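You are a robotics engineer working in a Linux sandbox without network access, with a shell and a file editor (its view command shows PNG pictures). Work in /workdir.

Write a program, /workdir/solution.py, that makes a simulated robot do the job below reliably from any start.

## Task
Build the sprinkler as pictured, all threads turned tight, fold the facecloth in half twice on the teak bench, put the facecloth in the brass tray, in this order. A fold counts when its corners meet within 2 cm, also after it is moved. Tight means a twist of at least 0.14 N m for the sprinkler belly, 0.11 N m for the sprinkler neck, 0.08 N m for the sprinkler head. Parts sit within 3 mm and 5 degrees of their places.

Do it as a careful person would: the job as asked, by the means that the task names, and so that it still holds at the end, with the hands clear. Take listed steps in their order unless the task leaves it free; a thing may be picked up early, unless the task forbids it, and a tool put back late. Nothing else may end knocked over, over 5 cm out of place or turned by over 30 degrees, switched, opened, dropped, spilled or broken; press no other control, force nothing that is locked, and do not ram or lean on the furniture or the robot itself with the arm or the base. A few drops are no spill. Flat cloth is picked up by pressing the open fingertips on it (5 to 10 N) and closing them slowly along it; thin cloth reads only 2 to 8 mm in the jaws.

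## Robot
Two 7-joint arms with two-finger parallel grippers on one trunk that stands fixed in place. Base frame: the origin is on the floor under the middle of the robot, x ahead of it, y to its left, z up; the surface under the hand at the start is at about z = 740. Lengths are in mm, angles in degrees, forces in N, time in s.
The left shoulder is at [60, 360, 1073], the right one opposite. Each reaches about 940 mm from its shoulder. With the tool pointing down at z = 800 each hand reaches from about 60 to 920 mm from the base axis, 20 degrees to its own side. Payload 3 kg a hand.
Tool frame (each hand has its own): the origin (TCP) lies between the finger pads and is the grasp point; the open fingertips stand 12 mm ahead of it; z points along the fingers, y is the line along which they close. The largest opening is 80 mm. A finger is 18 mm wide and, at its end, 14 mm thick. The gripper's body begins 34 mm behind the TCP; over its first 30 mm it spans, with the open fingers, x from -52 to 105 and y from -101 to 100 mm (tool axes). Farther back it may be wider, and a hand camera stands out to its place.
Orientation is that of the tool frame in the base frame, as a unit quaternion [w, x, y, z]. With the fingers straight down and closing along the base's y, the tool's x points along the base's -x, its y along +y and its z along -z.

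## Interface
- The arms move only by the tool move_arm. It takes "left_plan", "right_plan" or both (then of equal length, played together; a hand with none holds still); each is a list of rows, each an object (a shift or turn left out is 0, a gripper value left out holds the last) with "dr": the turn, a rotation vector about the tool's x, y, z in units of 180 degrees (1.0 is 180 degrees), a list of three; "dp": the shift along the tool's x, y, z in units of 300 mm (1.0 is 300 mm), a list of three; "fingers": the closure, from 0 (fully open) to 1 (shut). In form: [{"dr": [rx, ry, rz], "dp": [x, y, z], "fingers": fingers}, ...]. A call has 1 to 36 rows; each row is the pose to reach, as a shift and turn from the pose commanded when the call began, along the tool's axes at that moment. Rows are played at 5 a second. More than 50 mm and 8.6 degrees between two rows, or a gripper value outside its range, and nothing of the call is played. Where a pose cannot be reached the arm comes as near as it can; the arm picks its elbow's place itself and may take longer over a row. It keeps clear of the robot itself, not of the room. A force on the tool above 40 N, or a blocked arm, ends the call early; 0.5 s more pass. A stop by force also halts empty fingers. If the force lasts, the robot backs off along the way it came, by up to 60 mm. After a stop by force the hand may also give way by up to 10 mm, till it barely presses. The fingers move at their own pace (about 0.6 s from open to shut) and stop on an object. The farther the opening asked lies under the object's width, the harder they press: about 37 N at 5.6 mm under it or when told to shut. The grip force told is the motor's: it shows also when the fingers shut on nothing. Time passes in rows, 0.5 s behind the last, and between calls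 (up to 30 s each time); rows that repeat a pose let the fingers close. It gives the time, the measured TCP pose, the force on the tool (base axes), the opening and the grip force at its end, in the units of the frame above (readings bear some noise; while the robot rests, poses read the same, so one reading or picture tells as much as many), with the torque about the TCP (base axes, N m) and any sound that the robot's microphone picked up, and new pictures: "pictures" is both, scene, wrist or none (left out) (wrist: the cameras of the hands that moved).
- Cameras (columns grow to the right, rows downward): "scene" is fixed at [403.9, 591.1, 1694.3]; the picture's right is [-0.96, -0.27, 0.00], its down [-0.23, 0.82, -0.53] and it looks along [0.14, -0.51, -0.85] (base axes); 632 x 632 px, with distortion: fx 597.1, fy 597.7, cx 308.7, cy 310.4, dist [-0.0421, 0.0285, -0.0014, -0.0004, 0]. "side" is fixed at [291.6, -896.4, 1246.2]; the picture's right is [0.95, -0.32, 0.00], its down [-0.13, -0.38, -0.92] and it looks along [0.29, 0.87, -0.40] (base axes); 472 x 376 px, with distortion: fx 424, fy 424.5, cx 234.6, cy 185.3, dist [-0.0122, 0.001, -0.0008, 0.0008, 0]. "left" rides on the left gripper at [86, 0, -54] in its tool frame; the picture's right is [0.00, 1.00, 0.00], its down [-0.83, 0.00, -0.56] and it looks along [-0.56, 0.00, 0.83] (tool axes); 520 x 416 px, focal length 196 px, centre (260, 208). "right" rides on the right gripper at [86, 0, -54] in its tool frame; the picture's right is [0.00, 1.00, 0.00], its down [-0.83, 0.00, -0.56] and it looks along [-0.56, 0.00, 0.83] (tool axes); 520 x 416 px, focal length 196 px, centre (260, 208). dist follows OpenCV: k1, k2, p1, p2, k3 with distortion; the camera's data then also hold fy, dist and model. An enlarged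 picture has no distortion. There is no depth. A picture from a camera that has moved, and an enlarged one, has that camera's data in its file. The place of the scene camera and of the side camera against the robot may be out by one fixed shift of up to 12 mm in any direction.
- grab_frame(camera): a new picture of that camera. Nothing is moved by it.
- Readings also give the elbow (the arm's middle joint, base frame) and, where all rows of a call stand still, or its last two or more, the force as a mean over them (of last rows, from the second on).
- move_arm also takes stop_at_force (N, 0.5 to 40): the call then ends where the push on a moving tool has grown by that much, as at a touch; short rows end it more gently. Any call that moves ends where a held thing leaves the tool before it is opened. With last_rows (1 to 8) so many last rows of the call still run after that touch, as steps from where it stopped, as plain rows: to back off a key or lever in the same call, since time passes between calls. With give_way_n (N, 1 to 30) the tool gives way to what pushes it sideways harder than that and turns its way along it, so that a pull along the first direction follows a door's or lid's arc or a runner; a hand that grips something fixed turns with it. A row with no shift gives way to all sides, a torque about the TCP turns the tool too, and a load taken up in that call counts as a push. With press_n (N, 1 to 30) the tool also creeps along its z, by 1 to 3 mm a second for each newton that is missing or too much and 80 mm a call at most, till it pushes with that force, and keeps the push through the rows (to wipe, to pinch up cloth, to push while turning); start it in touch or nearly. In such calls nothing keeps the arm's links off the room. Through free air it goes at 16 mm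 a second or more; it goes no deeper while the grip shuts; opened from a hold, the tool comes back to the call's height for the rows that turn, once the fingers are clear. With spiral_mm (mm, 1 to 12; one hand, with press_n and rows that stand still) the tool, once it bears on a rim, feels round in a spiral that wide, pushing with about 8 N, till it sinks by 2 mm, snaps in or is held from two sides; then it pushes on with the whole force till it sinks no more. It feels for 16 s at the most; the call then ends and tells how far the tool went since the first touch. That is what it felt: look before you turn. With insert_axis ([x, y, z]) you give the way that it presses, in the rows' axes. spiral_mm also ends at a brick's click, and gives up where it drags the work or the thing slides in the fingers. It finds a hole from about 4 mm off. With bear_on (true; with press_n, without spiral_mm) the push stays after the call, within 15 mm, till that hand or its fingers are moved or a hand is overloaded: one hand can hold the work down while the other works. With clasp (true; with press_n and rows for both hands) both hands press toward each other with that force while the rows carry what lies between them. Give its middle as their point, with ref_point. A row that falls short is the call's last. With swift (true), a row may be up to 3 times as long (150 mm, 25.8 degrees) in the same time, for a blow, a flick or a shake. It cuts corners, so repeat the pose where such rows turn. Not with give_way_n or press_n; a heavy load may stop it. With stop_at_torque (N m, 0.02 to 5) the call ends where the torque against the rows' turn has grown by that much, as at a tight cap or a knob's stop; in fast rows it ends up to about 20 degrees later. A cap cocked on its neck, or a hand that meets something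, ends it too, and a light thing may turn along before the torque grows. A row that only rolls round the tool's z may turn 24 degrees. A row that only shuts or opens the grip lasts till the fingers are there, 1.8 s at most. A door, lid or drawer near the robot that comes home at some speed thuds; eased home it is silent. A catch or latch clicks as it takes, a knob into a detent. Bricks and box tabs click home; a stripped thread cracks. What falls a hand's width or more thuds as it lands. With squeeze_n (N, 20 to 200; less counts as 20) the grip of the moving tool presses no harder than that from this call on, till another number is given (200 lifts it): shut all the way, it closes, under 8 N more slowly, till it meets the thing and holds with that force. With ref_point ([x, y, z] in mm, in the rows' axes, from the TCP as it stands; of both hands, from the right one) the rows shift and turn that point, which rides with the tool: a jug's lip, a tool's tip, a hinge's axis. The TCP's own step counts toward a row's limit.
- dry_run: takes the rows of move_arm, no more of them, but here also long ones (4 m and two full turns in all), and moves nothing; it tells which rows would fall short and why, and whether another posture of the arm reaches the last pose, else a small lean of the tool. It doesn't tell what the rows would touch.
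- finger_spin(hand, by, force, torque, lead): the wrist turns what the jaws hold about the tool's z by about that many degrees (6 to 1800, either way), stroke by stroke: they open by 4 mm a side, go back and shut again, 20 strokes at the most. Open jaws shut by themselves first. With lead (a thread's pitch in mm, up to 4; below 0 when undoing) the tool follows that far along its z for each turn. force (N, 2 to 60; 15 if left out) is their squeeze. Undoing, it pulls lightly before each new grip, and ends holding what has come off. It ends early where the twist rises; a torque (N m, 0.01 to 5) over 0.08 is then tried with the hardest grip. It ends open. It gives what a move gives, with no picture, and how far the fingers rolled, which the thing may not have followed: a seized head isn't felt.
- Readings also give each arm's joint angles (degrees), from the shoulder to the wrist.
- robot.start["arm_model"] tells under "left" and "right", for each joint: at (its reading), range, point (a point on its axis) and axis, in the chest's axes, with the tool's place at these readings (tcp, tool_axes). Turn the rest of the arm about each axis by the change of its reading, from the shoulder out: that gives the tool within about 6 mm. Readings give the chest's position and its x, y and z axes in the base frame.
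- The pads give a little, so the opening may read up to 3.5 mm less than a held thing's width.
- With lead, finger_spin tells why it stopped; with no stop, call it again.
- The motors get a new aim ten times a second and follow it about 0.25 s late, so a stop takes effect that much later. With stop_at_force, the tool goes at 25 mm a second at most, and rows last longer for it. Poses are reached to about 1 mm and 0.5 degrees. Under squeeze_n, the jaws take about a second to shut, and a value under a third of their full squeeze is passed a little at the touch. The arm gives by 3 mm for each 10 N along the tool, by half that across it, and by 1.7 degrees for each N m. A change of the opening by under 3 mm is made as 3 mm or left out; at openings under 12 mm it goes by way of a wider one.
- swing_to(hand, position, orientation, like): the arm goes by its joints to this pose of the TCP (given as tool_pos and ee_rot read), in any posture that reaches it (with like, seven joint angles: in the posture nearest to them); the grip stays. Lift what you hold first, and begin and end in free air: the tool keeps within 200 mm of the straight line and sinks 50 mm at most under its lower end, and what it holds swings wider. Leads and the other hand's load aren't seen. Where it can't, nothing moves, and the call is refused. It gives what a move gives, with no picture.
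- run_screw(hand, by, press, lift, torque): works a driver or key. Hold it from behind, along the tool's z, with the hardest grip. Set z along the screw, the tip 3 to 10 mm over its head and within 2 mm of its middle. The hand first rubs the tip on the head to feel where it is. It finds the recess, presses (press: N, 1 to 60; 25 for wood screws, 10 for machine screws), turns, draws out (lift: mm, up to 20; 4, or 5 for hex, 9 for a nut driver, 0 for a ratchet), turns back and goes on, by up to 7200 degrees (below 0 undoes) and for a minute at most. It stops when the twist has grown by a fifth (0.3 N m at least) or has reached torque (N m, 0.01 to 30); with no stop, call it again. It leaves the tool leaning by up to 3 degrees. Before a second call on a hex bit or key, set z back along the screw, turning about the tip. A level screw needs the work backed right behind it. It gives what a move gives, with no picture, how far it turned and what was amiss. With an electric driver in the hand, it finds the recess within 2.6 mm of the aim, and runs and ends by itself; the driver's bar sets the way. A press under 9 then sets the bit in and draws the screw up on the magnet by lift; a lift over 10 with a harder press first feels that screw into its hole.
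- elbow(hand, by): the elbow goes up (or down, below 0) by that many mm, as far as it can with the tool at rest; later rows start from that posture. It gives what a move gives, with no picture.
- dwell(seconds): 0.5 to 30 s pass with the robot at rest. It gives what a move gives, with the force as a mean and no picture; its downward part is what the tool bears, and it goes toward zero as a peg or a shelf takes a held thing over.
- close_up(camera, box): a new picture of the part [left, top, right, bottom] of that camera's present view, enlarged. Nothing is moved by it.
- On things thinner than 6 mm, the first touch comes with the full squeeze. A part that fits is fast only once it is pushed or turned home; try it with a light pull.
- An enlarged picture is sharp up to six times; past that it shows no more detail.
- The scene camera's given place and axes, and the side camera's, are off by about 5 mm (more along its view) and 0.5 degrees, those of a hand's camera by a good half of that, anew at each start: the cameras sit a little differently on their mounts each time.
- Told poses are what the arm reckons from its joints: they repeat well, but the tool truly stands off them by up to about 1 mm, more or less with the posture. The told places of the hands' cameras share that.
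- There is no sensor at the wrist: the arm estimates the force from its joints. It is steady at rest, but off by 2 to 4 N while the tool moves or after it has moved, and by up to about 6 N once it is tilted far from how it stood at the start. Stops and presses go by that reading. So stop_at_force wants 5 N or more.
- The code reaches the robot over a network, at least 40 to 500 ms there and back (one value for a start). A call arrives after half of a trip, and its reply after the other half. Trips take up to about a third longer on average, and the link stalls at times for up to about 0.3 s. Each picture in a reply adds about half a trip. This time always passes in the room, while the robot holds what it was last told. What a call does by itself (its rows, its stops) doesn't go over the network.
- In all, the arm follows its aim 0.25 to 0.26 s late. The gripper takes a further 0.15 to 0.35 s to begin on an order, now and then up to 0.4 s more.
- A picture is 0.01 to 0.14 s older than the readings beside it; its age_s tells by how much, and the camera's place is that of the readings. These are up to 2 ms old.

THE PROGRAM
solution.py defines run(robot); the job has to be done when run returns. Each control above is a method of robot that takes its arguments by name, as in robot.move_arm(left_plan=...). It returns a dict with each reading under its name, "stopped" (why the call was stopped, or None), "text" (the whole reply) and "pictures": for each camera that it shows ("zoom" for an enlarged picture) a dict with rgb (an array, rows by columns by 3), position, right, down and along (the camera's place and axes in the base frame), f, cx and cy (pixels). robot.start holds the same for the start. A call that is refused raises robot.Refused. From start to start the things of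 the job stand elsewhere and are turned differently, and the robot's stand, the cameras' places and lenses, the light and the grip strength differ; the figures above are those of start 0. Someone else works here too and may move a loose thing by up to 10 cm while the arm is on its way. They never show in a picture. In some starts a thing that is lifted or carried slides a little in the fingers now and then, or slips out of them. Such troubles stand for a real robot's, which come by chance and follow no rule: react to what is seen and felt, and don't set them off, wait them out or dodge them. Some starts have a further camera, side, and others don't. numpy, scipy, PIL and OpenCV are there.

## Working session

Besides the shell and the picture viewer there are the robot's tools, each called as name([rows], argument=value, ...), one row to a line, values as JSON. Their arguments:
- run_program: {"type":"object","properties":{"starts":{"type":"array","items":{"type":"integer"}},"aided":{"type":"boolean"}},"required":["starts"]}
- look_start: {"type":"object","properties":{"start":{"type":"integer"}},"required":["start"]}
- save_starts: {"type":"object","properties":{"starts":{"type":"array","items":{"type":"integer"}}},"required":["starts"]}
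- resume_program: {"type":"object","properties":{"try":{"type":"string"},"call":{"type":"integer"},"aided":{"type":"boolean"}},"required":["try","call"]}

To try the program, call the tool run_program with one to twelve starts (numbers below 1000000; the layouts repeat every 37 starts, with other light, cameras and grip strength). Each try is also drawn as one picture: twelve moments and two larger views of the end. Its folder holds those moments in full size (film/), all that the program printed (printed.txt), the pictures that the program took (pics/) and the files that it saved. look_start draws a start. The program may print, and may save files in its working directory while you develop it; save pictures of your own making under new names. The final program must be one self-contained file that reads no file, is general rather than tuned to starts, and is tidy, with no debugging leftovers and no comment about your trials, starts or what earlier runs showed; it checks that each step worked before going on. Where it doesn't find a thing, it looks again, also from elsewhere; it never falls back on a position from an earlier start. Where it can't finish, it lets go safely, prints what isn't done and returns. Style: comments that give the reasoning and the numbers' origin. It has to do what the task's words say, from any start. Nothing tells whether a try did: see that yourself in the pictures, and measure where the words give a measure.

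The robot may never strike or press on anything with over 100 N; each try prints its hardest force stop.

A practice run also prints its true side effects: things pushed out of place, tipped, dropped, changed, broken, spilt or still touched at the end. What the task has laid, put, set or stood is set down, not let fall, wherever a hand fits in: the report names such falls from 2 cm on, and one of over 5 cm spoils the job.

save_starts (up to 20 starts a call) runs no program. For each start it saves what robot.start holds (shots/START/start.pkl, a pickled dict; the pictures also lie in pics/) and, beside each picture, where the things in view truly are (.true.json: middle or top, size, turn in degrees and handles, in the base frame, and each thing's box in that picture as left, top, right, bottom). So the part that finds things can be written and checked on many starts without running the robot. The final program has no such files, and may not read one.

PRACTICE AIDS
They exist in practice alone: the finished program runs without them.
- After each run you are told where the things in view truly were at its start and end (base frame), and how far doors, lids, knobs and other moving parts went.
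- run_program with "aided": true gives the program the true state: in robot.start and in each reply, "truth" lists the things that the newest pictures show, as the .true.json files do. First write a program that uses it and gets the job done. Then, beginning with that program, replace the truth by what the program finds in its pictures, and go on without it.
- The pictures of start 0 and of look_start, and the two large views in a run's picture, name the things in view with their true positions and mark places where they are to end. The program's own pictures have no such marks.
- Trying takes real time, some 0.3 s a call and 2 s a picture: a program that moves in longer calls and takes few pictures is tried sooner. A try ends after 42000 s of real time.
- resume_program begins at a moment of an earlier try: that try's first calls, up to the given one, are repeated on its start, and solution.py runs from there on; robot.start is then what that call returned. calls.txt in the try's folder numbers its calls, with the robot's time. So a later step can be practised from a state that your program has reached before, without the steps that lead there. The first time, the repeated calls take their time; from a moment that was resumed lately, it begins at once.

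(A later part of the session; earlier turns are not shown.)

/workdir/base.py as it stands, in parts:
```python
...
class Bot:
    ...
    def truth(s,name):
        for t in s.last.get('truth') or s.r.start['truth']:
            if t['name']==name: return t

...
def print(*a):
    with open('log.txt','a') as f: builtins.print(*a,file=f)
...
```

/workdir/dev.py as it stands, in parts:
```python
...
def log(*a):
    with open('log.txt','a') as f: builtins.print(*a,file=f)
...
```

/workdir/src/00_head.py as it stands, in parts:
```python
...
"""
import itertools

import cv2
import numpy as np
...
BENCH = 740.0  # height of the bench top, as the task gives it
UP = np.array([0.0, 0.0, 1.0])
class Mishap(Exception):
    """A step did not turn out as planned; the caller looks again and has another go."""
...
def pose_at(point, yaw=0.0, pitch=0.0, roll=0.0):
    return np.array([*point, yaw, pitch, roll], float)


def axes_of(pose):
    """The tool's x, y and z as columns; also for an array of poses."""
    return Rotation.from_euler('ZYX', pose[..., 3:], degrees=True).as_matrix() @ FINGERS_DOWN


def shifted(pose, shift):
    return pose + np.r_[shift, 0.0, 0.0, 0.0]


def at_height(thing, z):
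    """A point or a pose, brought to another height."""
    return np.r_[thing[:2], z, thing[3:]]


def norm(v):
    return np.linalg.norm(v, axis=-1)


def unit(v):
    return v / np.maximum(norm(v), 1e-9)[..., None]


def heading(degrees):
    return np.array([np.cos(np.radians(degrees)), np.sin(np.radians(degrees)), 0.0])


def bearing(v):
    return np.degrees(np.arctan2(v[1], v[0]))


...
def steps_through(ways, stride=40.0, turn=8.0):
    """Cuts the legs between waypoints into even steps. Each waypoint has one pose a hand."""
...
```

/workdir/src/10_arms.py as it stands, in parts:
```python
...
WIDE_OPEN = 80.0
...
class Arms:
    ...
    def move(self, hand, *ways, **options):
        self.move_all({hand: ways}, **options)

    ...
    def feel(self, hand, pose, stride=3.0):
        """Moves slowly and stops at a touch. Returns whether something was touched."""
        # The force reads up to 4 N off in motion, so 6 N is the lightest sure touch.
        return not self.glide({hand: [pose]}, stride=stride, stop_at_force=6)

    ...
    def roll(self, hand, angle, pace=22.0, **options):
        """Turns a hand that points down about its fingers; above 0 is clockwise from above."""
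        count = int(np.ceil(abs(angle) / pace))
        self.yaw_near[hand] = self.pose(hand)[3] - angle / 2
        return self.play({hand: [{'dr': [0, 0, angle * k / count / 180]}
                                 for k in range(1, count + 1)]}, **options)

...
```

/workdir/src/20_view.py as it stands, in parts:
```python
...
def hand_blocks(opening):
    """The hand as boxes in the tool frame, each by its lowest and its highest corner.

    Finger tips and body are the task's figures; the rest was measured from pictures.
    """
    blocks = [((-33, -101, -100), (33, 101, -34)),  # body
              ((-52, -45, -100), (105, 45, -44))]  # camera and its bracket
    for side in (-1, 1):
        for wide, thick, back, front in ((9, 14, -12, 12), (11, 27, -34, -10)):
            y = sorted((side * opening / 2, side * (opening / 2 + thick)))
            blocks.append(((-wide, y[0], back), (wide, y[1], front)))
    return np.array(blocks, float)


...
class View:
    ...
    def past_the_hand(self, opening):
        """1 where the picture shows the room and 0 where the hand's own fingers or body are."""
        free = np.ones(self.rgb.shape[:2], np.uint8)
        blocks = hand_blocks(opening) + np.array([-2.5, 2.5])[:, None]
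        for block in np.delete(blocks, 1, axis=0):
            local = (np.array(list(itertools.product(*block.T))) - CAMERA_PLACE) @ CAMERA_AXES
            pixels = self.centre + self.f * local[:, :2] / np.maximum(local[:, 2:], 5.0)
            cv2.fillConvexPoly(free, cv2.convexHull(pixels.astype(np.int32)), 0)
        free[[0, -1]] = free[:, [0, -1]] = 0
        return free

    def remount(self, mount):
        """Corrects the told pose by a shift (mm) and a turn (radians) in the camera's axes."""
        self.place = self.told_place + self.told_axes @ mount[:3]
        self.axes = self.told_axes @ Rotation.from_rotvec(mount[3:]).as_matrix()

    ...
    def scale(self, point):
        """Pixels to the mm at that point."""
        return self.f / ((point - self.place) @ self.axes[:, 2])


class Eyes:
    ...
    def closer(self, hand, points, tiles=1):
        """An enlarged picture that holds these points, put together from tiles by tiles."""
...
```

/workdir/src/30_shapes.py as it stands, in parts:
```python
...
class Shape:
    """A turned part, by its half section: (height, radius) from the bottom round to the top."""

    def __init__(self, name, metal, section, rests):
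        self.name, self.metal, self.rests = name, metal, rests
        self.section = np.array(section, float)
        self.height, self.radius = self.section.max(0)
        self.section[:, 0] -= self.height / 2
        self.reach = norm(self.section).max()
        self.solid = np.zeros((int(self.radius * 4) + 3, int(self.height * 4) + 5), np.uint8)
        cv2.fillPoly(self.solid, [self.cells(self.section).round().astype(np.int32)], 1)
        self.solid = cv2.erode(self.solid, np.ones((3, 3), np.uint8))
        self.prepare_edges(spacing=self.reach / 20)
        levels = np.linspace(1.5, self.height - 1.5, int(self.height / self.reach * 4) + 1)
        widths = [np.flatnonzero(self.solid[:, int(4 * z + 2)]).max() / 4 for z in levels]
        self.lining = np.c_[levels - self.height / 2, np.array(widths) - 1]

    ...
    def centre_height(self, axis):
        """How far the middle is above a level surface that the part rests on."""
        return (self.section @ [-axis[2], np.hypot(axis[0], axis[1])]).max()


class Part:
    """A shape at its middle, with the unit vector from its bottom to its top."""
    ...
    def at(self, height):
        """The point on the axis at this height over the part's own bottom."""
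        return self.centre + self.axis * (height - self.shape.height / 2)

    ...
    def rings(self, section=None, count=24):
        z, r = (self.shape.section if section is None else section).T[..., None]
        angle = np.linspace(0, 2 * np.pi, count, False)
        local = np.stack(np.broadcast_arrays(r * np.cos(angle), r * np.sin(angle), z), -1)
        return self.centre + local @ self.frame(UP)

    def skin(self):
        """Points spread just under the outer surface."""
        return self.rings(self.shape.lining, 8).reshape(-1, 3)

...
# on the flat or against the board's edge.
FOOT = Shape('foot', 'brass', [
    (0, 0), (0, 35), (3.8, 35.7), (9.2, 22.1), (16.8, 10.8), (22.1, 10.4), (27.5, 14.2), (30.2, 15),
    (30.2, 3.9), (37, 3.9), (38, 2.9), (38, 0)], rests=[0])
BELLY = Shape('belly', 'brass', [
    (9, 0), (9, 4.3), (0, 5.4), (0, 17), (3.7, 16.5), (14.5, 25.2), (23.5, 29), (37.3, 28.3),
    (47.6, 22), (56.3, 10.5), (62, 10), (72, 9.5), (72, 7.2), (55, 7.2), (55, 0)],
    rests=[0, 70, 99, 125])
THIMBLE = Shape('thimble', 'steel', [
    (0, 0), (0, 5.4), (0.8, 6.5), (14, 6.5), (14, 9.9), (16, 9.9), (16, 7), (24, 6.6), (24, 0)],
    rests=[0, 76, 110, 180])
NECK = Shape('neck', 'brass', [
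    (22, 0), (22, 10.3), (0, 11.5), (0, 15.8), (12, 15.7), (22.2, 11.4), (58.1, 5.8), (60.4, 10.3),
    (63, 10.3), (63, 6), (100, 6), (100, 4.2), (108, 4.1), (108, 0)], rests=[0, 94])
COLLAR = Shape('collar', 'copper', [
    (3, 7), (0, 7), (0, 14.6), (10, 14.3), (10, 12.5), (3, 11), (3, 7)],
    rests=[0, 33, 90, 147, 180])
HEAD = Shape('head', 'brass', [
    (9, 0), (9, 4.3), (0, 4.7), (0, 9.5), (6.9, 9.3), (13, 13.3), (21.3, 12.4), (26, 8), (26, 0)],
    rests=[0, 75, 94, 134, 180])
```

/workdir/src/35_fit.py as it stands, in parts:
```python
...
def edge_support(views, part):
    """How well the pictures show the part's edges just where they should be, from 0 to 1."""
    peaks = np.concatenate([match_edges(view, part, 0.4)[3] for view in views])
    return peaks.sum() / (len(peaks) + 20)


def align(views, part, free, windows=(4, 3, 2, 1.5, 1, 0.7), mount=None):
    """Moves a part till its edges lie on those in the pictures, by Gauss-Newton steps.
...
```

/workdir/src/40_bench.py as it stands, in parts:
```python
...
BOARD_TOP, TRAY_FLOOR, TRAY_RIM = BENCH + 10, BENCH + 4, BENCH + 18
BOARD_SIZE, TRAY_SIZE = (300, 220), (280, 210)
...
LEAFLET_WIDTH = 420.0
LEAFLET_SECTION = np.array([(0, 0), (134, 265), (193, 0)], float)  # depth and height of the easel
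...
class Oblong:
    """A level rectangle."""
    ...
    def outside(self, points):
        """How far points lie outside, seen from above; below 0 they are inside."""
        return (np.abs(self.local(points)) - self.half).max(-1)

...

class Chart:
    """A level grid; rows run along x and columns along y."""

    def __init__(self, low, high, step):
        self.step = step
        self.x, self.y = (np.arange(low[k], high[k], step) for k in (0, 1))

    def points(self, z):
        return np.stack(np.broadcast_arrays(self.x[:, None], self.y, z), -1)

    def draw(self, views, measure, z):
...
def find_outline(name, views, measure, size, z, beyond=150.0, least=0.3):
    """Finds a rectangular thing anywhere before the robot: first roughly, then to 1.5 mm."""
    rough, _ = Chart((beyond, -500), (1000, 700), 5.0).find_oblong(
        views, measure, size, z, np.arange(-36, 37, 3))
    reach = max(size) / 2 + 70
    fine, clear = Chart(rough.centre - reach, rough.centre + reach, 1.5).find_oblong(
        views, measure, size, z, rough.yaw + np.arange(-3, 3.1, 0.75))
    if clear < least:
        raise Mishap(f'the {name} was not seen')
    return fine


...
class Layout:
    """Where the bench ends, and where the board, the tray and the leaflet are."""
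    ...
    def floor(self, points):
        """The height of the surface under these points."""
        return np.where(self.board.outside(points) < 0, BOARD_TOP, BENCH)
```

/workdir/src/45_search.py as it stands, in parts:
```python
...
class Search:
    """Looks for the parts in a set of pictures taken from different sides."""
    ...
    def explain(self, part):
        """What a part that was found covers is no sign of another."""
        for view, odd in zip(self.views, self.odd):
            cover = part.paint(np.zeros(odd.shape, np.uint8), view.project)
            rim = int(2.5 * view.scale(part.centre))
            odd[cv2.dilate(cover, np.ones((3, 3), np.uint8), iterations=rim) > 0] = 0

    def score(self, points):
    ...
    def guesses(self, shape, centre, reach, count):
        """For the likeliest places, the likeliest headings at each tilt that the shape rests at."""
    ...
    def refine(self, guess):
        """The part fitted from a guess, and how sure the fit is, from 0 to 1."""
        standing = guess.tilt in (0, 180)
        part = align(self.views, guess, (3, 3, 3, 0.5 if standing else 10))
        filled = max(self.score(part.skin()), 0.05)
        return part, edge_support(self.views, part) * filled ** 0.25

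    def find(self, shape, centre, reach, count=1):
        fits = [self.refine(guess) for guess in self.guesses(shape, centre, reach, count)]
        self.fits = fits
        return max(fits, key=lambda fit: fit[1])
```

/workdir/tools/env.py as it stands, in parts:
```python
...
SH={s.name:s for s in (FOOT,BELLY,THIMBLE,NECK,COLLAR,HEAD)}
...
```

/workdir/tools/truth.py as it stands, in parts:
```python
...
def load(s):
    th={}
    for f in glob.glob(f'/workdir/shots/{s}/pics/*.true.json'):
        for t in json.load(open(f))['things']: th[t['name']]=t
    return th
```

```bash
cd /workdir; python3 - <<'E'
s=open('src/30_shapes.py').read()
s=s.replace("def __init__(self, name, metal, section, rests):\n        self.name, self.metal, self.rests = name, metal, rests","def __init__(self, name, section, rests):\n        self.name, self.rests = name, rests")
for m in("'brass', ","'steel', ","'copper', "): s=s.replace(m,'')
s=s.replace('''    def skin(self):''','''    def surface(self):
        section = self.shape.section
        return self.rings(np.vstack([np.linspace(a, b, int(norm(b - a) / 5) + 1, False)
                                     for a, b in zip(section, section[1:])])).reshape(-1, 3)

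    def cube(self, margin):
        """The corners of a cube that holds the part."""
        half = self.shape.reach + margin
        return self.centre + list(itertools.product((-half, half), repeat=3))

    def carried(self, start, end):
        """The part after the hand that holds it has gone from one pose to another."""
        turn = axes_of(end) @ axes_of(start).T
        return Part(self.shape, end[:3] + turn @ (self.centre - start[:3]), turn @ self.axis)

    def skin(self):''')
s+='''
# The leaflet's steps. A seat is the height of the part's bottom over the foot's. A grip is a
# height over the part's bottom with the width there: from the top it is the TCP's height, with
# the part upright in the pads' grooves; from the side it is where the pads touch.
Thread = namedtuple('Thread', 'pitch turns twist')
Step = namedtuple('Step', 'shape seat top_grip side_grips thread')
STEPS = [
    Step(BELLY, 30, (70, 19), [(31, 57)], Thread(1.5, 2.8, 0.14)),
    Step(THIMBLE, 88, (29, 13), [(15, 19)], None),
    Step(NECK, 92, (78, 12), [(80, 12), (36, 18)], Thread(2.0, 3.0, 0.11)),
    Step(COLLAR, 155, (14, 29), [(6, 29)], None),
    # The head's own 0.08 N m is raised to the belly's, since this twist passes through all threads.
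    Step(HEAD, 192, (16, 26), [(15, 26)], Thread(1.0, 2.4, 0.14)),
]


def stacked(steps):
    """The shape of the foot with these steps built on it."""
    canvas = np.zeros((400, 2300), np.uint8)  # ten cells to the mm
    for shape, seat in [(FOOT, 0)] + [(step.shape, step.seat) for step in steps]:
        cells = (shape.section + [seat + shape.height / 2, 0]) * 10
        cv2.fillPoly(canvas, [cells.round().astype(np.int32)], 1)
    canvas = ndimage.binary_closing(np.pad(canvas, 20), iterations=12)[20:, 20:]  # the threads' play
    contours, _ = cv2.findContours(np.uint8(canvas), cv2.RETR_EXTERNAL, cv2.CHAIN_APPROX_NONE)
    outline = max(contours, key=len)[:, 0]  # from the corner at (0, 0), outward first
    top = np.flatnonzero(outline[:, 1] == 0)[1]
    return Shape('foot', cv2.approxPolyDP(outline[:top + 1], 2, False)[:, 0] / 10, rests=[0])


STACKS = [stacked(STEPS[:count]) for count in range(len(STEPS) + 1)]
'''
open('src/30_shapes.py','w').write(s)
s=open('src/00_head.py').read()
s=s.replace("import itertools\n","import itertools\nfrom collections import namedtuple\n")
s=s.replace('''def at_height(''','''def backed(pose, distance):
    """The pose drawn back along its own fingers."""
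    return shifted(pose, -distance * axes_of(pose)[:, 2])


def at_height(''')
open('src/00_head.py','w').write(s)
s=open('src/20_view.py').read()
s=s.replace('''              ((-52, -45, -100), (105, 45, -44))]  # camera and its bracket''','''              ((-52, -45, -100), (98, 45, -45)), ((0, -45, -100), (105, 45, -57))]  # the camera''')
s=s.replace("np.delete(blocks, 1, axis=0)","np.delete(blocks, [1, 2], axis=0)")
open('src/20_view.py','w').write(s)
s=open('src/45_search.py').read()
s=s.replace('''            odd[cv2.dilate(cover, np.ones((3, 3), np.uint8), iterations=rim) > 0] = 0
''','''            cover = cv2.dilate(cover, np.ones((3, 3), np.uint8), iterations=rim) > 0
            odd[cover] = view.free[cover] = 0
''')
s=s.replace("rim = int(2.5 * view.scale(part.centre))","rim = int(np.clip(2 * view.scale(part.centre), 1, 20))")
a=s.index("    def find(self")
s=s[:a]+'''    def find(self, shapes, centre, reach, count=1):
        """Fits these shapes to different things, the surest first. Yields each with its sureness."""
        fits = [self.refine(guess) for shape in shapes
                for guess in self.guesses(shape, centre, reach, count)]
        while fits:
            part, sure = max(fits, key=lambda fit: fit[1])
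            self.fits = fits
            yield part, sure
            fits = [fit for fit in fits if fit[0].shape is not part.shape
                    and norm(fit[0].centre - part.centre) > 20]
'''
open('src/45_search.py','w').write(s)
s=open('src/40_bench.py').read()
s=s.replace('''        return np.where(self.board.outside(points) < 0, BOARD_TOP, BENCH)''','''        return np.select([self.tray.outside(points) < 0, self.board.outside(points) < 0],
                         [TRAY_RIM, BOARD_TOP], BENCH)

    def solids(self):
        """Points along the edges of the board and the tray, and all over the leaflet."""
        depth, height = np.vstack([np.linspace(a, b, 16) for a, b in
                                   zip(LEAFLET_SECTION, LEAFLET_SECTION[1:])]).T[..., None]
        front = at_height(self.leaflet.centre, BENCH) - self.leaflet.half[0] * self.leaflet.axes[0]
        section = front + depth * self.leaflet.axes[0] + height * UP
        along = np.linspace(-1, 1, 24)[:, None, None] * (LEAFLET_WIDTH / 2 + 8) * self.leaflet.axes[1]
        return np.vstack([self.board.rim(BOARD_TOP), self.tray.rim(TRAY_RIM),
                          (section + along).reshape(-1, 3)])''')
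s=s.replace('''

class Chart:''','''
    def rim(self, z):
        corners = self.corners()
        points = np.linspace(corners, np.roll(corners, 1, axis=0), 50).reshape(-1, 3)
        return points * [1, 1, 0] + z * UP


class Chart:''')
open('src/40_bench.py','w').write(s)
E
cat > src/50_room.py <<'E'


# ---------------------------------------------------------------- keeping clear
SHOULDER = {'left': np.array([60.0, 360.0, 1073.0]), 'right': np.array([60.0, -360.0, 1073.0])}
WRIST_BACK, WRIST_ASIDE = 207.0, 88.0  # from the TCP to the wrist's joint, by the arm's model
WOUND_UP, UNWOUND = 95.0, -150.0  # yaws, counted from the arm's heading, short of joint 7's ends


def arm_heading(hand, point):
    return bearing(point[:3] - SHOULDER[hand])


def in_reach(hand, pose):
    """A quick rule, drawn from dry runs, for the poses that an arm takes without changing posture."""
    wrist = backed(pose, WRIST_BACK)[:3]
    return (300 < norm(wrist - SHOULDER[hand]) < 725
            and UNWOUND - 8 < pose[3] - arm_heading(hand, wrist) < WOUND_UP + 8)


def block_gap(pose, opening, points):
    """The least distance from the hand to these points."""
    blocks = hand_blocks(opening)
    local = ((points - pose[:3]) @ axes_of(pose))[:, None]
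    local = local[norm(local[:, 0] - [0, 0, -50]) < 165]
    return norm(np.maximum(np.maximum(blocks[:, 0] - local, local - blocks[:, 1]), 0)).min(initial=40)


def block_corners(pose, opening):
    blocks = hand_blocks(opening)
    corners = blocks[:, list(itertools.product((0, 1), repeat=3)), [0, 1, 2]].reshape(-1, 3)
    return pose[:3] + corners @ axes_of(pose).T


def wrist_balls(hand, pose):
    """The wrist as balls, each a centre and a radius."""
    fingers = axes_of(pose)[:, 2]
    inward = (SHOULDER[hand] - pose[:3]) * [1, 1, 0]
    joint = backed(pose, WRIST_BACK)[:3] + WRIST_ASIDE * unit(inward - fingers * (inward @ fingers))
    return [(backed(pose, back)[:3], 55) for back in (130, 175, 220)] + [(joint, 70)]


class Room:
    """The things on the bench, for a hand to keep clear of."""

    def __init__(self, layout):
        self.layout = layout
        self.solids = layout.solids()
        self.parts = {}  # by name; the foot stands for all that is built on it

    def others(self, name):
        return [part for key, part in self.parts.items() if key != name]

    def obstacles(self, but=None):
        return np.vstack([self.solids] + [part.surface() for part in self.others(but)])

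    def gap(self, hand, pose, opening, points, load=None):
        """The hand's least distance to the points and the wall; below 0 if it is too low."""
        corners = block_corners(pose, opening)
        if (corners[:, 2] < self.layout.floor(corners) + 1).any():
            return -1.0
        gaps = [block_gap(pose, opening, points), self.layout.wall - 10 - corners[:, 1].max()]
        for centre, radius in wrist_balls(hand, pose) + ([(load.centre, load.shape.reach)] if load else []):
            gaps.append(min(norm(points - centre).min(), self.layout.wall - 10 - centre[1],
                            centre[2] - self.layout.floor(centre)) - radius)
        return min(gaps)

    def lets_in(self, hand, pose, opening, points, margin):
        """Whether the hand can come to this pose both from above and along its fingers."""
        way = [pose, *(backed(pose, d) for d in (20, 45, 70)),
               *(shifted(start, UP * d) for start in (pose, backed(pose, 60)) for d in (30, 70, 120))]
        return all(in_reach(hand, stage) for stage in way[:4]) and all(
            self.gap(hand, stage, opening, points) >= margin for stage in way)

    def crossing_height(self, hand, start, goal, opening, load=None):
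        """The lowest height at which the hand, with its load, gets from one pose to another."""
        points = self.obstacles(load and load.shape.name)
        clear = []
        for z in max(start[2], goal[2]) + np.arange(0, 330, 25):
            way = steps_through([at_height(start, z), at_height(goal, z)], stride=25, turn=12)
            if all(self.gap(hand, pose, opening, points, load and load.carried(start, pose)) > 18
                   for pose in way):
                if all(in_reach(hand, pose) for pose in way):
                    return z
                clear.append(z)
        if not clear:
            raise Mishap('there was no clear way')
        return clear[0]


LOOSE_TOP = BOARD_TOP + NECK.height + 30  # under this the TCP may meet a thing that was moved


def travel(arms, room, hand, goal, opening=None, load=None):
    """Takes the hand up, across and down to a pose."""
    start = arms.pose(hand)
    z = room.crossing_height(hand, start, goal, max(arms.width(hand), opening or 0), load)
    arms.move(hand, at_height(start, z))
    arms.move(hand, at_height(goal, z), at_height(goal, min(z, max(goal[2], LOOSE_TOP))), opening=opening)
    if arms.pose(hand)[2] > goal[2] + 2 and arms.feel(hand, goal):
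        raise Mishap('something was in the way')
E
cat > src/55_scout.py <<'E'


# ---------------------------------------------------------------- looking at the sprinkler
OVERVIEW = pose_at((430, 280, 1090), pitch=15)  # shows the bench from the tray to the wall
# From the board's middle: x, y and the pitch at which the fingers hide none of the parts.
SURVEY = ((-15, -140, 15), (-100, 0, 5), (-15, 140, 15))
# Yaw from the arm's heading, pitch and distance. Seen from opposite sides, a camera's errors
# cancel; to measure those errors takes two distances as well.
STUDY = ((85, -10, 130), (-30, -10, 130), (-145, -10, 130))
CALIBRATION = ((90, 0, 120), (10, 0, 220), (-70, 0, 120), (-145, 0, 190))
SURE = 0.4  # fitted parts score about 0.6, and fits to the wrong thing under 0.35


class Scout:
    """Finds the sprinkler's parts with the left hand's camera and keeps the room up to date."""

    def __init__(self, arms, eyes):
        self.arms, self.eyes = arms, eyes
        self.room = None
        self.calibrated = False

    def survey(self, built, attempt):
        """Looks the bench over for the foot, with so many steps built on it, and the other parts."""
        aside = heading(137 * attempt) * min(25 * attempt, 50)  # each time from other places
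        overview = shifted(OVERVIEW, aside)
        now = self.arms.pose('left')
        self.arms.move('left', at_height(now, max(now[2], 1060)))
        self.arms.move('left', overview, opening=WIDE_OPEN)
        whole = self.eyes.whole('left')
        board = Layout([whole]).board
        area = Oblong(board.centre - [20, 0, 0], 0, (420, 420 + 100 * min(attempt, 3)))
        views = []
        for x, y, pitch in SURVEY:
            spot = np.maximum(board.centre + [x, y, 0] + aside, [350, 0, 1040])
            self.arms.move('left', pose_at(spot, pitch=pitch))
            views.append(self.eyes.closer('left', area.corners(), tiles=2))
        if not self.calibrated:
            self.find_parts([whole, *views], area, [[FOOT]])
            self.calibrate()
            for view in (whole, *views):
                view.remount(self.eyes.mount['left'])
        loose = [step.shape for step in STEPS[built:]]
        # A small shape fits inside a large thing, so the large ones are found first.
        self.find_parts([whole, *views], area, [[STACKS[built]]] + [
            [shape] for shape in loose if shape.reach > 30] + [[s for s in loose if s.reach <= 30]])

    def find_parts(self, views, area, groups):
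        self.room = Room(Layout(views))
        search = Search(views[1:], self.room.layout)
        for shapes in groups:
            for part, sure in search.find(shapes, area.centre, np.r_[area.half + 30, 0], count=3):
                log('  found', part, sure)
                if sure > 0.25:
                    self.room.parts[part.shape.name] = part
                    search.explain(part)
        if 'foot' not in self.room.parts:
            raise Mishap('the foot was not seen')

    def viewpoint(self, part, points, yaw, pitch, distance):
        """The pose nearest to the one asked for that is free and points the fingers at the part."""
        choices = itertools.product(range(-60, 61, 20), (0, 15, 30, 45), (0, 40, 80, 130, 190))
        for turn, lean, more in sorted(choices, key=lambda c: abs(c[0]) + c[1] + c[2] / 3):
            pose = pose_at(part.centre, arm_heading('left', part.centre) + yaw + turn, pitch + lean)
            pose = backed(pose, distance + more)
            if in_reach('left', pose) and self.room.gap('left', pose, WIDE_OPEN, points) > 25:
                return pose
        raise Mishap(f'there was no place to see the {part.shape.name} from')

    def look_round(self, part, looks, framed=None):
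        """Enlarged pictures of a part from several sides."""
        points = self.room.obstacles()
        poses = [self.viewpoint(part, points, *look) for look in looks]
        yaw = self.arms.pose('left')[3]
        views = []
        for pose in poses[::1 if abs(poses[0][3] - yaw) < abs(poses[-1][3] - yaw) else -1]:
            travel(self.arms, self.room, 'left', pose, WIDE_OPEN)
            views.append(self.eyes.closer('left', part.cube(8) if framed is None else framed))
        return views

    def calibrate(self):
        """Measures how the camera sits on the hand, with the foot on the board as the mark."""
        foot = self.room.parts['foot']
        # The other parts are not known yet, so the hand keeps over the tallest.
        views = self.look_round(foot, CALIBRATION)
        mount = np.zeros(6)
        foot = Part(FOOT, at_height(foot.centre, BOARD_TOP + FOOT.height / 2))
        foot = align(views, foot, (6, 6, 0, 0), (12, 8, 6, 4, 3, 2, 1.5, 1, 0.7, 0.7), mount)
        log('  mount', mount[:3], np.degrees(mount[3:]), foot, edge_support(views, foot))
        if min(edge_support([view], foot) for view in views) < 0.45:
            raise Mishap('the foot did not stay put while it was looked at')
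        self.eyes.mount['left'], self.calibrated = mount, True

    def study(self, name):
        """Looks closely at a loose part and returns it as it now lies."""
        if name not in self.room.parts:
            raise Mishap(f'the {name} was not seen')
        part = self.room.parts[name]
        search = Search(self.look_round(part, STUDY), self.room.layout)
        for other in self.room.others(name):
            search.explain(other)
        part, sure = next(search.find([part.shape], part.centre, np.array([18, 18, 0])))
        log('  study', part, sure, 'turned', max([f[1] for f in search.fits if f[0].axis @ part.axis < 0.9] + [0]))
        if sure < SURE:
            raise Mishap(f'the {name} was not where it had been')
        self.room.parts[name] = part
        return part

    def inspect(self, built):
        """Looks at the next step's seat. Returns its part, if that is there, and its rise over it."""
        step = STEPS[built]
        seated = seated_part(self.room.parts['foot'], step)
        search = Search(self.look_round(seated, STUDY), self.room.layout)
        fits = [align(search.views, Part(step.shape, seated.centre + UP * rise), (2, 2, 2, 3))
                for rise in (0, 4, 8)]
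        part = max(fits, key=lambda fit: edge_support(search.views, fit))
        sure = edge_support(search.views, part)
        log('  inspect', part, sure, part.centre - seated.centre)
        return (part if sure > 0.3 else None), part.centre[2] - seated.centre[2]


def seated_part(stack, step):
    """The step's part as it should sit on the stack."""
    return Part(step.shape, stack.at(step.seat + step.shape.height / 2))
E
cat > src/60_plan.py <<'E'


# ---------------------------------------------------------------- planning grips
JAW_PLAY = 14.0  # how much wider than a part the jaws come down round it
MARGINS = (12.0, 5.0, 1.5)  # gaps to other things, from the wished for to the least


def plan_top_grip(arms, room, part, step):
    """The pose that takes an upright part from straight above, or None."""
    height, width = step.top_grip
    points = room.obstacles(part.shape.name)
    yaws = arm_heading('left', part.centre) + np.arange(UNWOUND, WOUND_UP, 7)
    for margin in MARGINS:
        for yaw in sorted(yaws, key=lambda yaw: abs(yaw - arms.pose('left')[3])):
            pose = pose_at(part.at(height), yaw)
            if room.lets_in('left', pose, width + JAW_PLAY, points, margin) and follows(arms, pose):
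                return pose
    return None


def follows(arms, *poses):
    """Whether the left arm gets to each of these poses in turn, coming from above."""
    ways = [way for pose in poses for way in (shifted(pose, UP * 120), pose, shifted(pose, UP * 120))]
    return arms.reaches('left', *ways)


Turn = namedtuple('Turn', 'pick width pitch')


def turns(part, step):
    """Ways to take a part from the side and tip it by the hand's pitch, the most useful first.

    The hand's body allows some 95 degrees of pitch just over the bench. A part let go within
    15 degrees of upright rocks onto its bottom; one that is tipped further than that is laid on
    its side first, and one that is hemmed in is just carried into the open.
    """
    surface = part.surface()
    low = surface[:, 2].min()
    level = min(part.tilt, 180 - part.tilt) < 8
    yaws = np.arange(-180, 120, 20) if level else bearing(part.axis) + np.arange(-360, 361, 180)
    goals = [(0, 0), (min(part.tilt, 8), 4), (min(part.tilt, 15), 10), (part.tilt, 60)]
    goals += [(85, 30), (95, 35)] * int(part.tilt > 105)
    found = []
    for yaw in yaws:
        side = np.sign(part.axis @ heading(yaw))
        for (height, width), pitch, aside, ahead in itertools.product(
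                step.side_grips, range(-45, 66, 5), (-5, 0, 5), (0, 4, 8)):
            pick = pose_at(part.at(height), yaw, pitch)
            pick[:3] -= axes_of(pick) @ [aside, 0, ahead]
            opening = min(width + JAW_PLAY, WIDE_OPEN)
            corners = block_corners(pick, opening)
            before = corners[:, 2].min() - low
            if before < 1 or not in_reach('left', pick) or block_gap(pick, opening, surface) < 1.5:
                continue
            for goal, cost in goals:
                then = pitch + side * (goal - part.tilt)
                tipped = np.r_[pick[:4], then, 0]
                carried = part.carried(pick, tipped)
                after = (block_corners(tipped, opening)[:, 2].min() - carried.centre[2]
                         + part.shape.centre_height(carried.axis))
                if after > 1.5 and -60 <= then <= 70:
                    cost += (0.4 * (abs(aside) + ahead) + 0.05 * max(abs(pitch), abs(then))
                             - min(before, 5) - min(after, 5))
                    found.append((cost, Turn(pick, width, then)))
    return [turn for _, turn in sorted(found, key=lambda entry: entry[0])]


def open_spots(room, part):
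    """Level places to set a part down at, the most open first."""
    layout = room.layout
    spots = Chart((layout.front + 90, layout.board.centre[1] - 100),
                  (layout.board.centre[0] + 160, layout.wall - 170), 35).points(BENCH).reshape(-1, 3)
    spots = spots[(np.abs(layout.board.outside(spots)) > part.shape.reach + 10)
                  & (layout.tray.outside(spots) > 60)]
    spots[:, 2] = layout.floor(spots)
    taken = np.array([other.centre for other in room.others(part.shape.name)])
    free = norm((spots[:, None] - taken)[..., :2]).min(1)
    stretch = np.abs(norm(spots - SHOULDER['left']) - 560)  # at 560 mm the wrist is freest
    merit = np.minimum(free, 190) - 0.3 * stretch + 0.3 * np.minimum(spots[:, 0] - layout.front, 200)
    return spots[np.argsort(-merit)[:np.count_nonzero(free > 100)]]


def set_downs(room, part, holding, width, pitch):
    """Poses at this pitch that set the part, held from the pose `holding`, down in the open."""
    points = room.obstacles(part.shape.name)
    opening = min(width + JAW_PLAY, WIDE_OPEN)
    for spot in open_spots(room, part)[:12]:
        for turn in (-90, 90, -120, 60, -60, 0, -30, 30, -150):
            pose = pose_at(spot, arm_heading('left', spot) + turn, pitch)
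            carried = part.carried(holding, pose)
            pose[:3] += spot + UP * part.shape.centre_height(carried.axis) - carried.centre
            if room.lets_in('left', pose, opening, points, MARGINS[0]):
                yield pose


def plan_turn(arms, room, part, step):
    """A side grip with the pose to set the part down from."""
    points = room.obstacles(part.shape.name)
    tries = 0
    for turn in turns(part, step):
        opening = min(turn.width + JAW_PLAY, WIDE_OPEN)
        if not room.lets_in('left', turn.pick, opening, points, MARGINS[-1]):
            continue
        for place in itertools.islice(set_downs(room, part, turn.pick, turn.width, turn.pitch), 3):
            if follows(arms, turn.pick, place):
                return turn, place
        tries += 1
        if tries > 25:
            break
    raise Mishap(f'there was no way to take the {part.shape.name}')
E
cat > /tmp/a.py <<'E'
exec(open('/workdir/tools/env.py').read())
import truth
np.set_printoptions(precision=1,suppress=True,linewidth=200)
print(STACKS[5].section+[STACKS[5].height/2,0]) if 0 else print([len(s.section) for s in STACKS],[s.height for s in STACKS],STACKS[2].section[-8:]+[STACKS[2].height/2,0])
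class FA:
    def pose(s,h): return pose_at((450,300,950))
    def reaches(s,*a): return True
def room_of(T):
    L=Layout.__new__(Layout); b=T['sprinkler board']; t=T['brass tray']; l=T['sprinkler leaflet']; B=T['teak bench']['top']
    L.board=Oblong(b['centre'],b['yaw']+90,BOARD_SIZE); L.tray=Oblong(t['centre'],t['yaw']+90,TRAY_SIZE)
    L.leaflet=Oblong(np.array(l['centre'])-83*heading(l['yaw']+90),l['yaw']+90,(30,420)); L.front=B[0]-399; L.wall=B[1]+650
    return Room(L)
NM={'foot':'sprinkler foot','belly':'sprinkler belly','thimble':'sieve thimble','neck':'sprinkler neck','collar':'petal collar','head':'sprinkler head'}
rng=np.random.default_rng(int(sys.argv[1]))
for st in range(37):
    T=truth.load(st)
    if any(v not in T for v in NM.values()) or 'sprinkler leaflet' not in T: print(st,'incomplete'); continue
    R=room_of(T)
    for n,k in NM.items():
        t=T[k]; c=np.array(t['centre']); az=t['yaw'] if n=='neck' else rng.uniform(0,360)
        if n=='collar' and t['tilt']>5:
            loc=R.layout.board.local(c); i=np.argmax(np.abs(loc)-R.layout.board.half); az=bearing(R.layout.board.axes[i]*np.sign(loc[i]))
        R.parts[n]=Part(SH[n],c,np.sin(np.radians(t['tilt']))*heading(az)+np.cos(np.radians(t['tilt']))*UP)
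    out=[]; t0=time.time()
    for k,step in enumerate(STEPS):
        n=step.shape.name; s=f'{n}{R.parts[n].tilt:.0f}'
        for it in range(4):
            p=R.parts[n]
            if p.tilt<5 and plan_top_grip(FA(),R,p,step) is not None: break
            try: tn,pl=plan_turn(FA(),R,p,step)
            except Mishap: s+=' FAIL'; break
            q=p.carried(tn.pick,pl); s+=f'>({tn.pick[4]:.0f},{tn.pitch:.0f}){q.tilt:.0f}'
            rest=min(step.shape.rests,key=lambda r:abs(r-q.tilt)); ax=np.sin(np.radians(rest))*heading(bearing(q.axis))+np.cos(np.radians(rest))*UP
            R.parts[n]=Part(step.shape,at_height(q.centre,R.layout.floor(q.centre)+step.shape.centre_height(ax)),ax)
        else: s+=' LOOP'
        if s[len(n):]!='0': out.append(s)
        del R.parts[n]; R.parts['foot']=Part(STACKS[k+1],R.parts['foot'].at(STACKS[k+1].height/2))
    print(st,' '.join(out),round(time.time()-t0))
E
time python3 /tmp/a.py 0
```

```text
[15, 24, 26, 36, 42, 46] [np.float64(38.0), np.float64(102.0), np.float64(112.0), np.float64(200.0), np.float64(200.0), np.float64(218.0)] [[ 86.6  10.5]
 [101.6   9.5]
 [102.    9.9]
 [104.    9.9]
 [104.    8.2]
 [105.3   6.9]
 [112.    6.6]
 [112.    0. ]]
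0 belly99>(-35,64)0 0
1 belly99>(50,-41)8 thimble76>(-15,53)8 neck96>(0,0)96>(-25,69)0 1
2 incomplete
3 belly99>(0,0)99>(60,-39)0 neck96>(45,-51)0 collar27>(-20,7)0 1
4 belly99>(40,-44)15 neck96>(20,20)96>(-30,64)0 head134>(0,49)85>(-20,59)15 1
5 belly99>(0,0)99>(-35,64)0 neck96>(-30,66)0 head0>(-15,-15)0 1
6 belly102>(-20,67)15 neck96>(0,0)96>(-30,64)0 collar25>(5,22)8 1
7 belly99>(-35,64)0 neck96>(0,0)96>(-25,69)0 1
8 belly99>(-25,66)8 thimble180>(-15,-15)180>(0,0)180>(0,0)180>(0,0)180 LOOP neck96>(50,-46)0 head180>(55,-30)95>(0,0)94>(0,0)94>(0,0)94 LOOP 3
9 belly99 FAIL neck96>(15,15)96>(-25,69)0 collar32 FAIL head2 1
10 belly99>(-35,64)0 neck96>(0,0)96>(-25,69)0 1
11 belly99>(-35,64)0 thimble76 FAIL neck96>(-30,66)0 collar0>(5,5)0 head94>(20,20)94>(-30,56)8 1
12 belly99>(-25,66)8 neck96>(45,45)96>(-30,64)0 collar23>(-30,-7)0 1
13 thimble76 FAIL neck96>(-30,66)0 head0>(-5,-5)0 1
14 belly99>(-40,59)0 thimble76 FAIL neck96>(-30,66)0 1
15 belly99>(45,-39)15 thimble0>(-10,-10)0 neck96>(0,0)96>(-25,69)0 collar0 FAIL head75 FAIL 2
16 belly99>(-35,64)0 thimble0>(-5,-5)0 neck91>(0,0)91>(-25,69)0 head180>(55,-30)95>(-20,59)15 3
17 belly99>(-25,66)8 thimble0>(-15,-15)0 neck96>(0,0)96>(-25,69)0 head0>(-10,-10)0 2
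18 incomplete
19 belly99>(50,-41)8 neck96>(45,-43)8 1
20 neck96>(0,0)96>(-25,69)0 collar0 FAIL head0>(-5,-5)0 1
21 belly99>(-35,64)0 neck94>(15,15)94>(-30,64)0 collar0>(0,0)0 1
22 belly99>(-35,64)0 neck96>(50,-46)0 1
23 belly99>(-35,64)0 thimble76 FAIL neck96>(0,0)96>(-25,69)0 head180>(-5,-5)180>(55,-30)95>(45,-34)15 2
24 belly99>(0,0)99>(60,-39)0 neck96>(-30,66)0 1
25 thimble0>(-10,-10)0 neck96>(35,-46)15 1
26 belly99>(-25,66)8 thimble0>(-5,-5)0 neck96>(-30,66)0 collar45 FAIL head0>(5,5)0 2
27 head0>(-5,-5)0 1
28 belly99>(60,-39)0 neck96>(-30,66)0 head180>(0,0)180>(0,0)180>(0,0)180>(0,0)180 LOOP 3
29 neck96>(0,0)96>(-25,69)0 collar33 FAIL 1
30 belly99>(-25,66)8 thimble0>(-20,-20)0 neck96>(-30,66)0 collar0 FAIL 2
31 belly99>(0,0)99>(-25,66)8 1
32 belly99>(20,20)99>(-35,64)0 thimble0>(-5,-5)0 2
33 belly99>(0,0)99>(60,-39)0 neck96>(45,-51)0 1
34 belly99>(-30,69)0 neck96>(0,0)96>(-25,69)0 collar46>(45,-1)0 head75>(0,0)75>(-20,55)0 1
35 belly99>(-35,64)0 thimble76 FAIL neck96>(-15,66)15 collar27>(-20,7)0 head180>(55,-30)95>(-20,59)15 2
36 belly99>(45,-46)8 neck96>(20,20)96>(-30,64)0 1
real	0m44.779s
user	0m44.719s
sys	0m0.112s
```

```bash
cd /workdir; cp /tmp/a.py tools/plantest.py; python3 - <<'E'
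s=open('/workdir/tools/plantest.py').read()
s=s.replace("            try: tn,pl","""            if len(sys.argv)>2:
                pts=R.obstacles(n); TT=turns(p,step); ok=[t for t in TT if R.lets_in('left',t.pick,t.width+14,pts,1.5)]
                if not ok or (p.tilt<5 or it>1): print('    ',st,n,round(p.tilt),p.centre,'offboard %.0f'%R.layout.board.outside(p.centre),'shoulder %.0f'%norm((p.centre-SHOULDER['left'])[:2]),'turns',len(TT),'ok',len(ok),[(o.shape.name,round(norm((o.centre-p.centre)[:2])),round(o.centre[2]+o.shape.centre_height(o.axis))) for o in R.others(n) if norm((o.centre-p.centre)[:2])<150])
            try: tn,pl""")
s=s.replace("    print(st,' '.join","    if len(sys.argv)<3: print(st,' '.join")
open('/workdir/tools/plantest.py','w').write(s)
E
python3 tools/plantest.py 0 v | tail -n +9
```

```text
2 incomplete
     5 head 0 [302. 299. 763.] offboard -14 shoulder 250 turns 2344 ok 2064 []
     8 thimble 180 [479. 554. 752.] offboard 175 shoulder 462 turns 422 ok 410 []
     8 thimble 180 [479. 554. 752.] offboard 175 shoulder 462 turns 422 ok 410 []
     8 head 94 [479.  519.  753.3] offboard 140 shoulder 448 turns 191 ok 151 []
     8 head 94 [479.  519.  753.3] offboard 140 shoulder 448 turns 191 ok 151 []
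     9 belly 99 [697. 212. 776.] offboard -41 shoulder 654 turns 214 ok 0 [('foot', 123, 788), ('neck', 59, 772)]
     9 collar 32 [434. 223. 752.] offboard 4 shoulder 398 turns 233 ok 0 [('foot', 148, 950), ('head', 77, 766)]
     11 thimble 76 [275. 377. 749.] offboard 13 shoulder 216 turns 35 ok 0 [('collar', 104, 760), ('head', 124, 766)]
     11 collar 0 [345. 300. 755.] offboard -57 shoulder 291 turns 240 ok 8 [('foot', 89, 950), ('head', 107, 766)]
     13 thimble 76 [520. 433. 749.] offboard 12 shoulder 466 turns 105 ok 0 [('neck', 114, 772)]
     13 head 0 [335. 294. 763.] offboard -6 shoulder 283 turns 3972 ok 3004 []
     14 thimble 76 [580. 442. 749.] offboard 19 shoulder 526 turns 69 ok 0 [('collar', 72, 760)]
     15 thimble 0 [331. 338. 762.] offboard -43 shoulder 272 turns 3160 ok 1492 [('neck', 93, 772), ('collar', 85, 760), ('head', 107, 765)]
     15 collar 0 [296. 260. 755.] offboard -8 shoulder 256 turns 0 ok 0 []
     15 head 75 [368. 438. 752.] offboard 21 shoulder 318 turns 76 ok 0 []
     16 thimble 0 [354. 310. 762.] offboard -56 shoulder 298 turns 5252 ok 3392 [('foot', 147, 852), ('collar', 146, 760), ('head', 124, 766)]
     17 thimble 0 [298. 382. 762.] offboard -10 shoulder 239 turns 2060 ok 1360 [('neck', 93, 772), ('head', 98, 776)]
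     17 head 0 [318. 286. 763.] offboard -30 shoulder 268 turns 2996 ok 328 [('foot', 116, 950)]
18 incomplete
     20 collar 0 [334. 346. 755.] offboard -13 shoulder 274 turns 28 ok 0 [('head', 96, 776)]
     20 head 0 [334. 250. 763.] offboard -13 shoulder 295 turns 4832 ok 3344 []
     21 collar 0 [511. 445. 755.] offboard -22 shoulder 459 turns 260 ok 4 [('foot', 79, 950)]
     23 thimble 76 [283. 267. 749.] offboard 14 shoulder 242 turns 42 ok 0 [('foot', 147, 852), ('collar', 123, 760)]
     23 head 94 [464.  571.  753.3] offboard 105 shoulder 456 turns 193 ok 175 []
     25 thimble 0 [329. 326. 762.] offboard -41 shoulder 271 turns 3148 ok 2020 [('neck', 103, 772), ('head', 91, 776)]
     26 thimble 0 [350. 293. 762.] offboard -38 shoulder 298 turns 5064 ok 1172 [('foot', 120, 852), ('neck', 139, 772), ('collar', 66, 768), ('head', 76, 776)]
     26 collar 45 [287. 273. 754.] offboard 2 shoulder 243 turns 74 ok 0 [('head', 115, 776)]
     26 head 0 [350. 369. 763.] offboard -74 shoulder 290 turns 4652 ok 1008 [('foot', 130, 950)]
     27 head 0 [347. 400. 763.] offboard -8 shoulder 290 turns 4436 ok 2832 []
     28 head 180 [579. 356. 753.] offboard 35 shoulder 519 turns 913 ok 620 []
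     28 head 180 [579. 356. 753.] offboard 35 shoulder 519 turns 915 ok 620 []
     29 collar 33 [384. 389. 752.] offboard 4 shoulder 325 turns 95 ok 0 [('head', 140, 776)]
     30 thimble 0 [332. 453. 762.] offboard -18 shoulder 287 turns 4144 ok 396 [('foot', 80, 852)]
     30 collar 0 [306. 263. 755.] offboard -12 shoulder 264 turns 0 ok 0 [('head', 67, 776)]
     32 thimble 0 [395. 361. 762.] offboard -12 shoulder 335 turns 5932 ok 500 [('neck', 57, 858), ('head', 90, 776)]
     35 thimble 76 [376. 404. 749.] offboard 12 shoulder 319 turns 75 ok 0 [('collar', 74, 762)]
```

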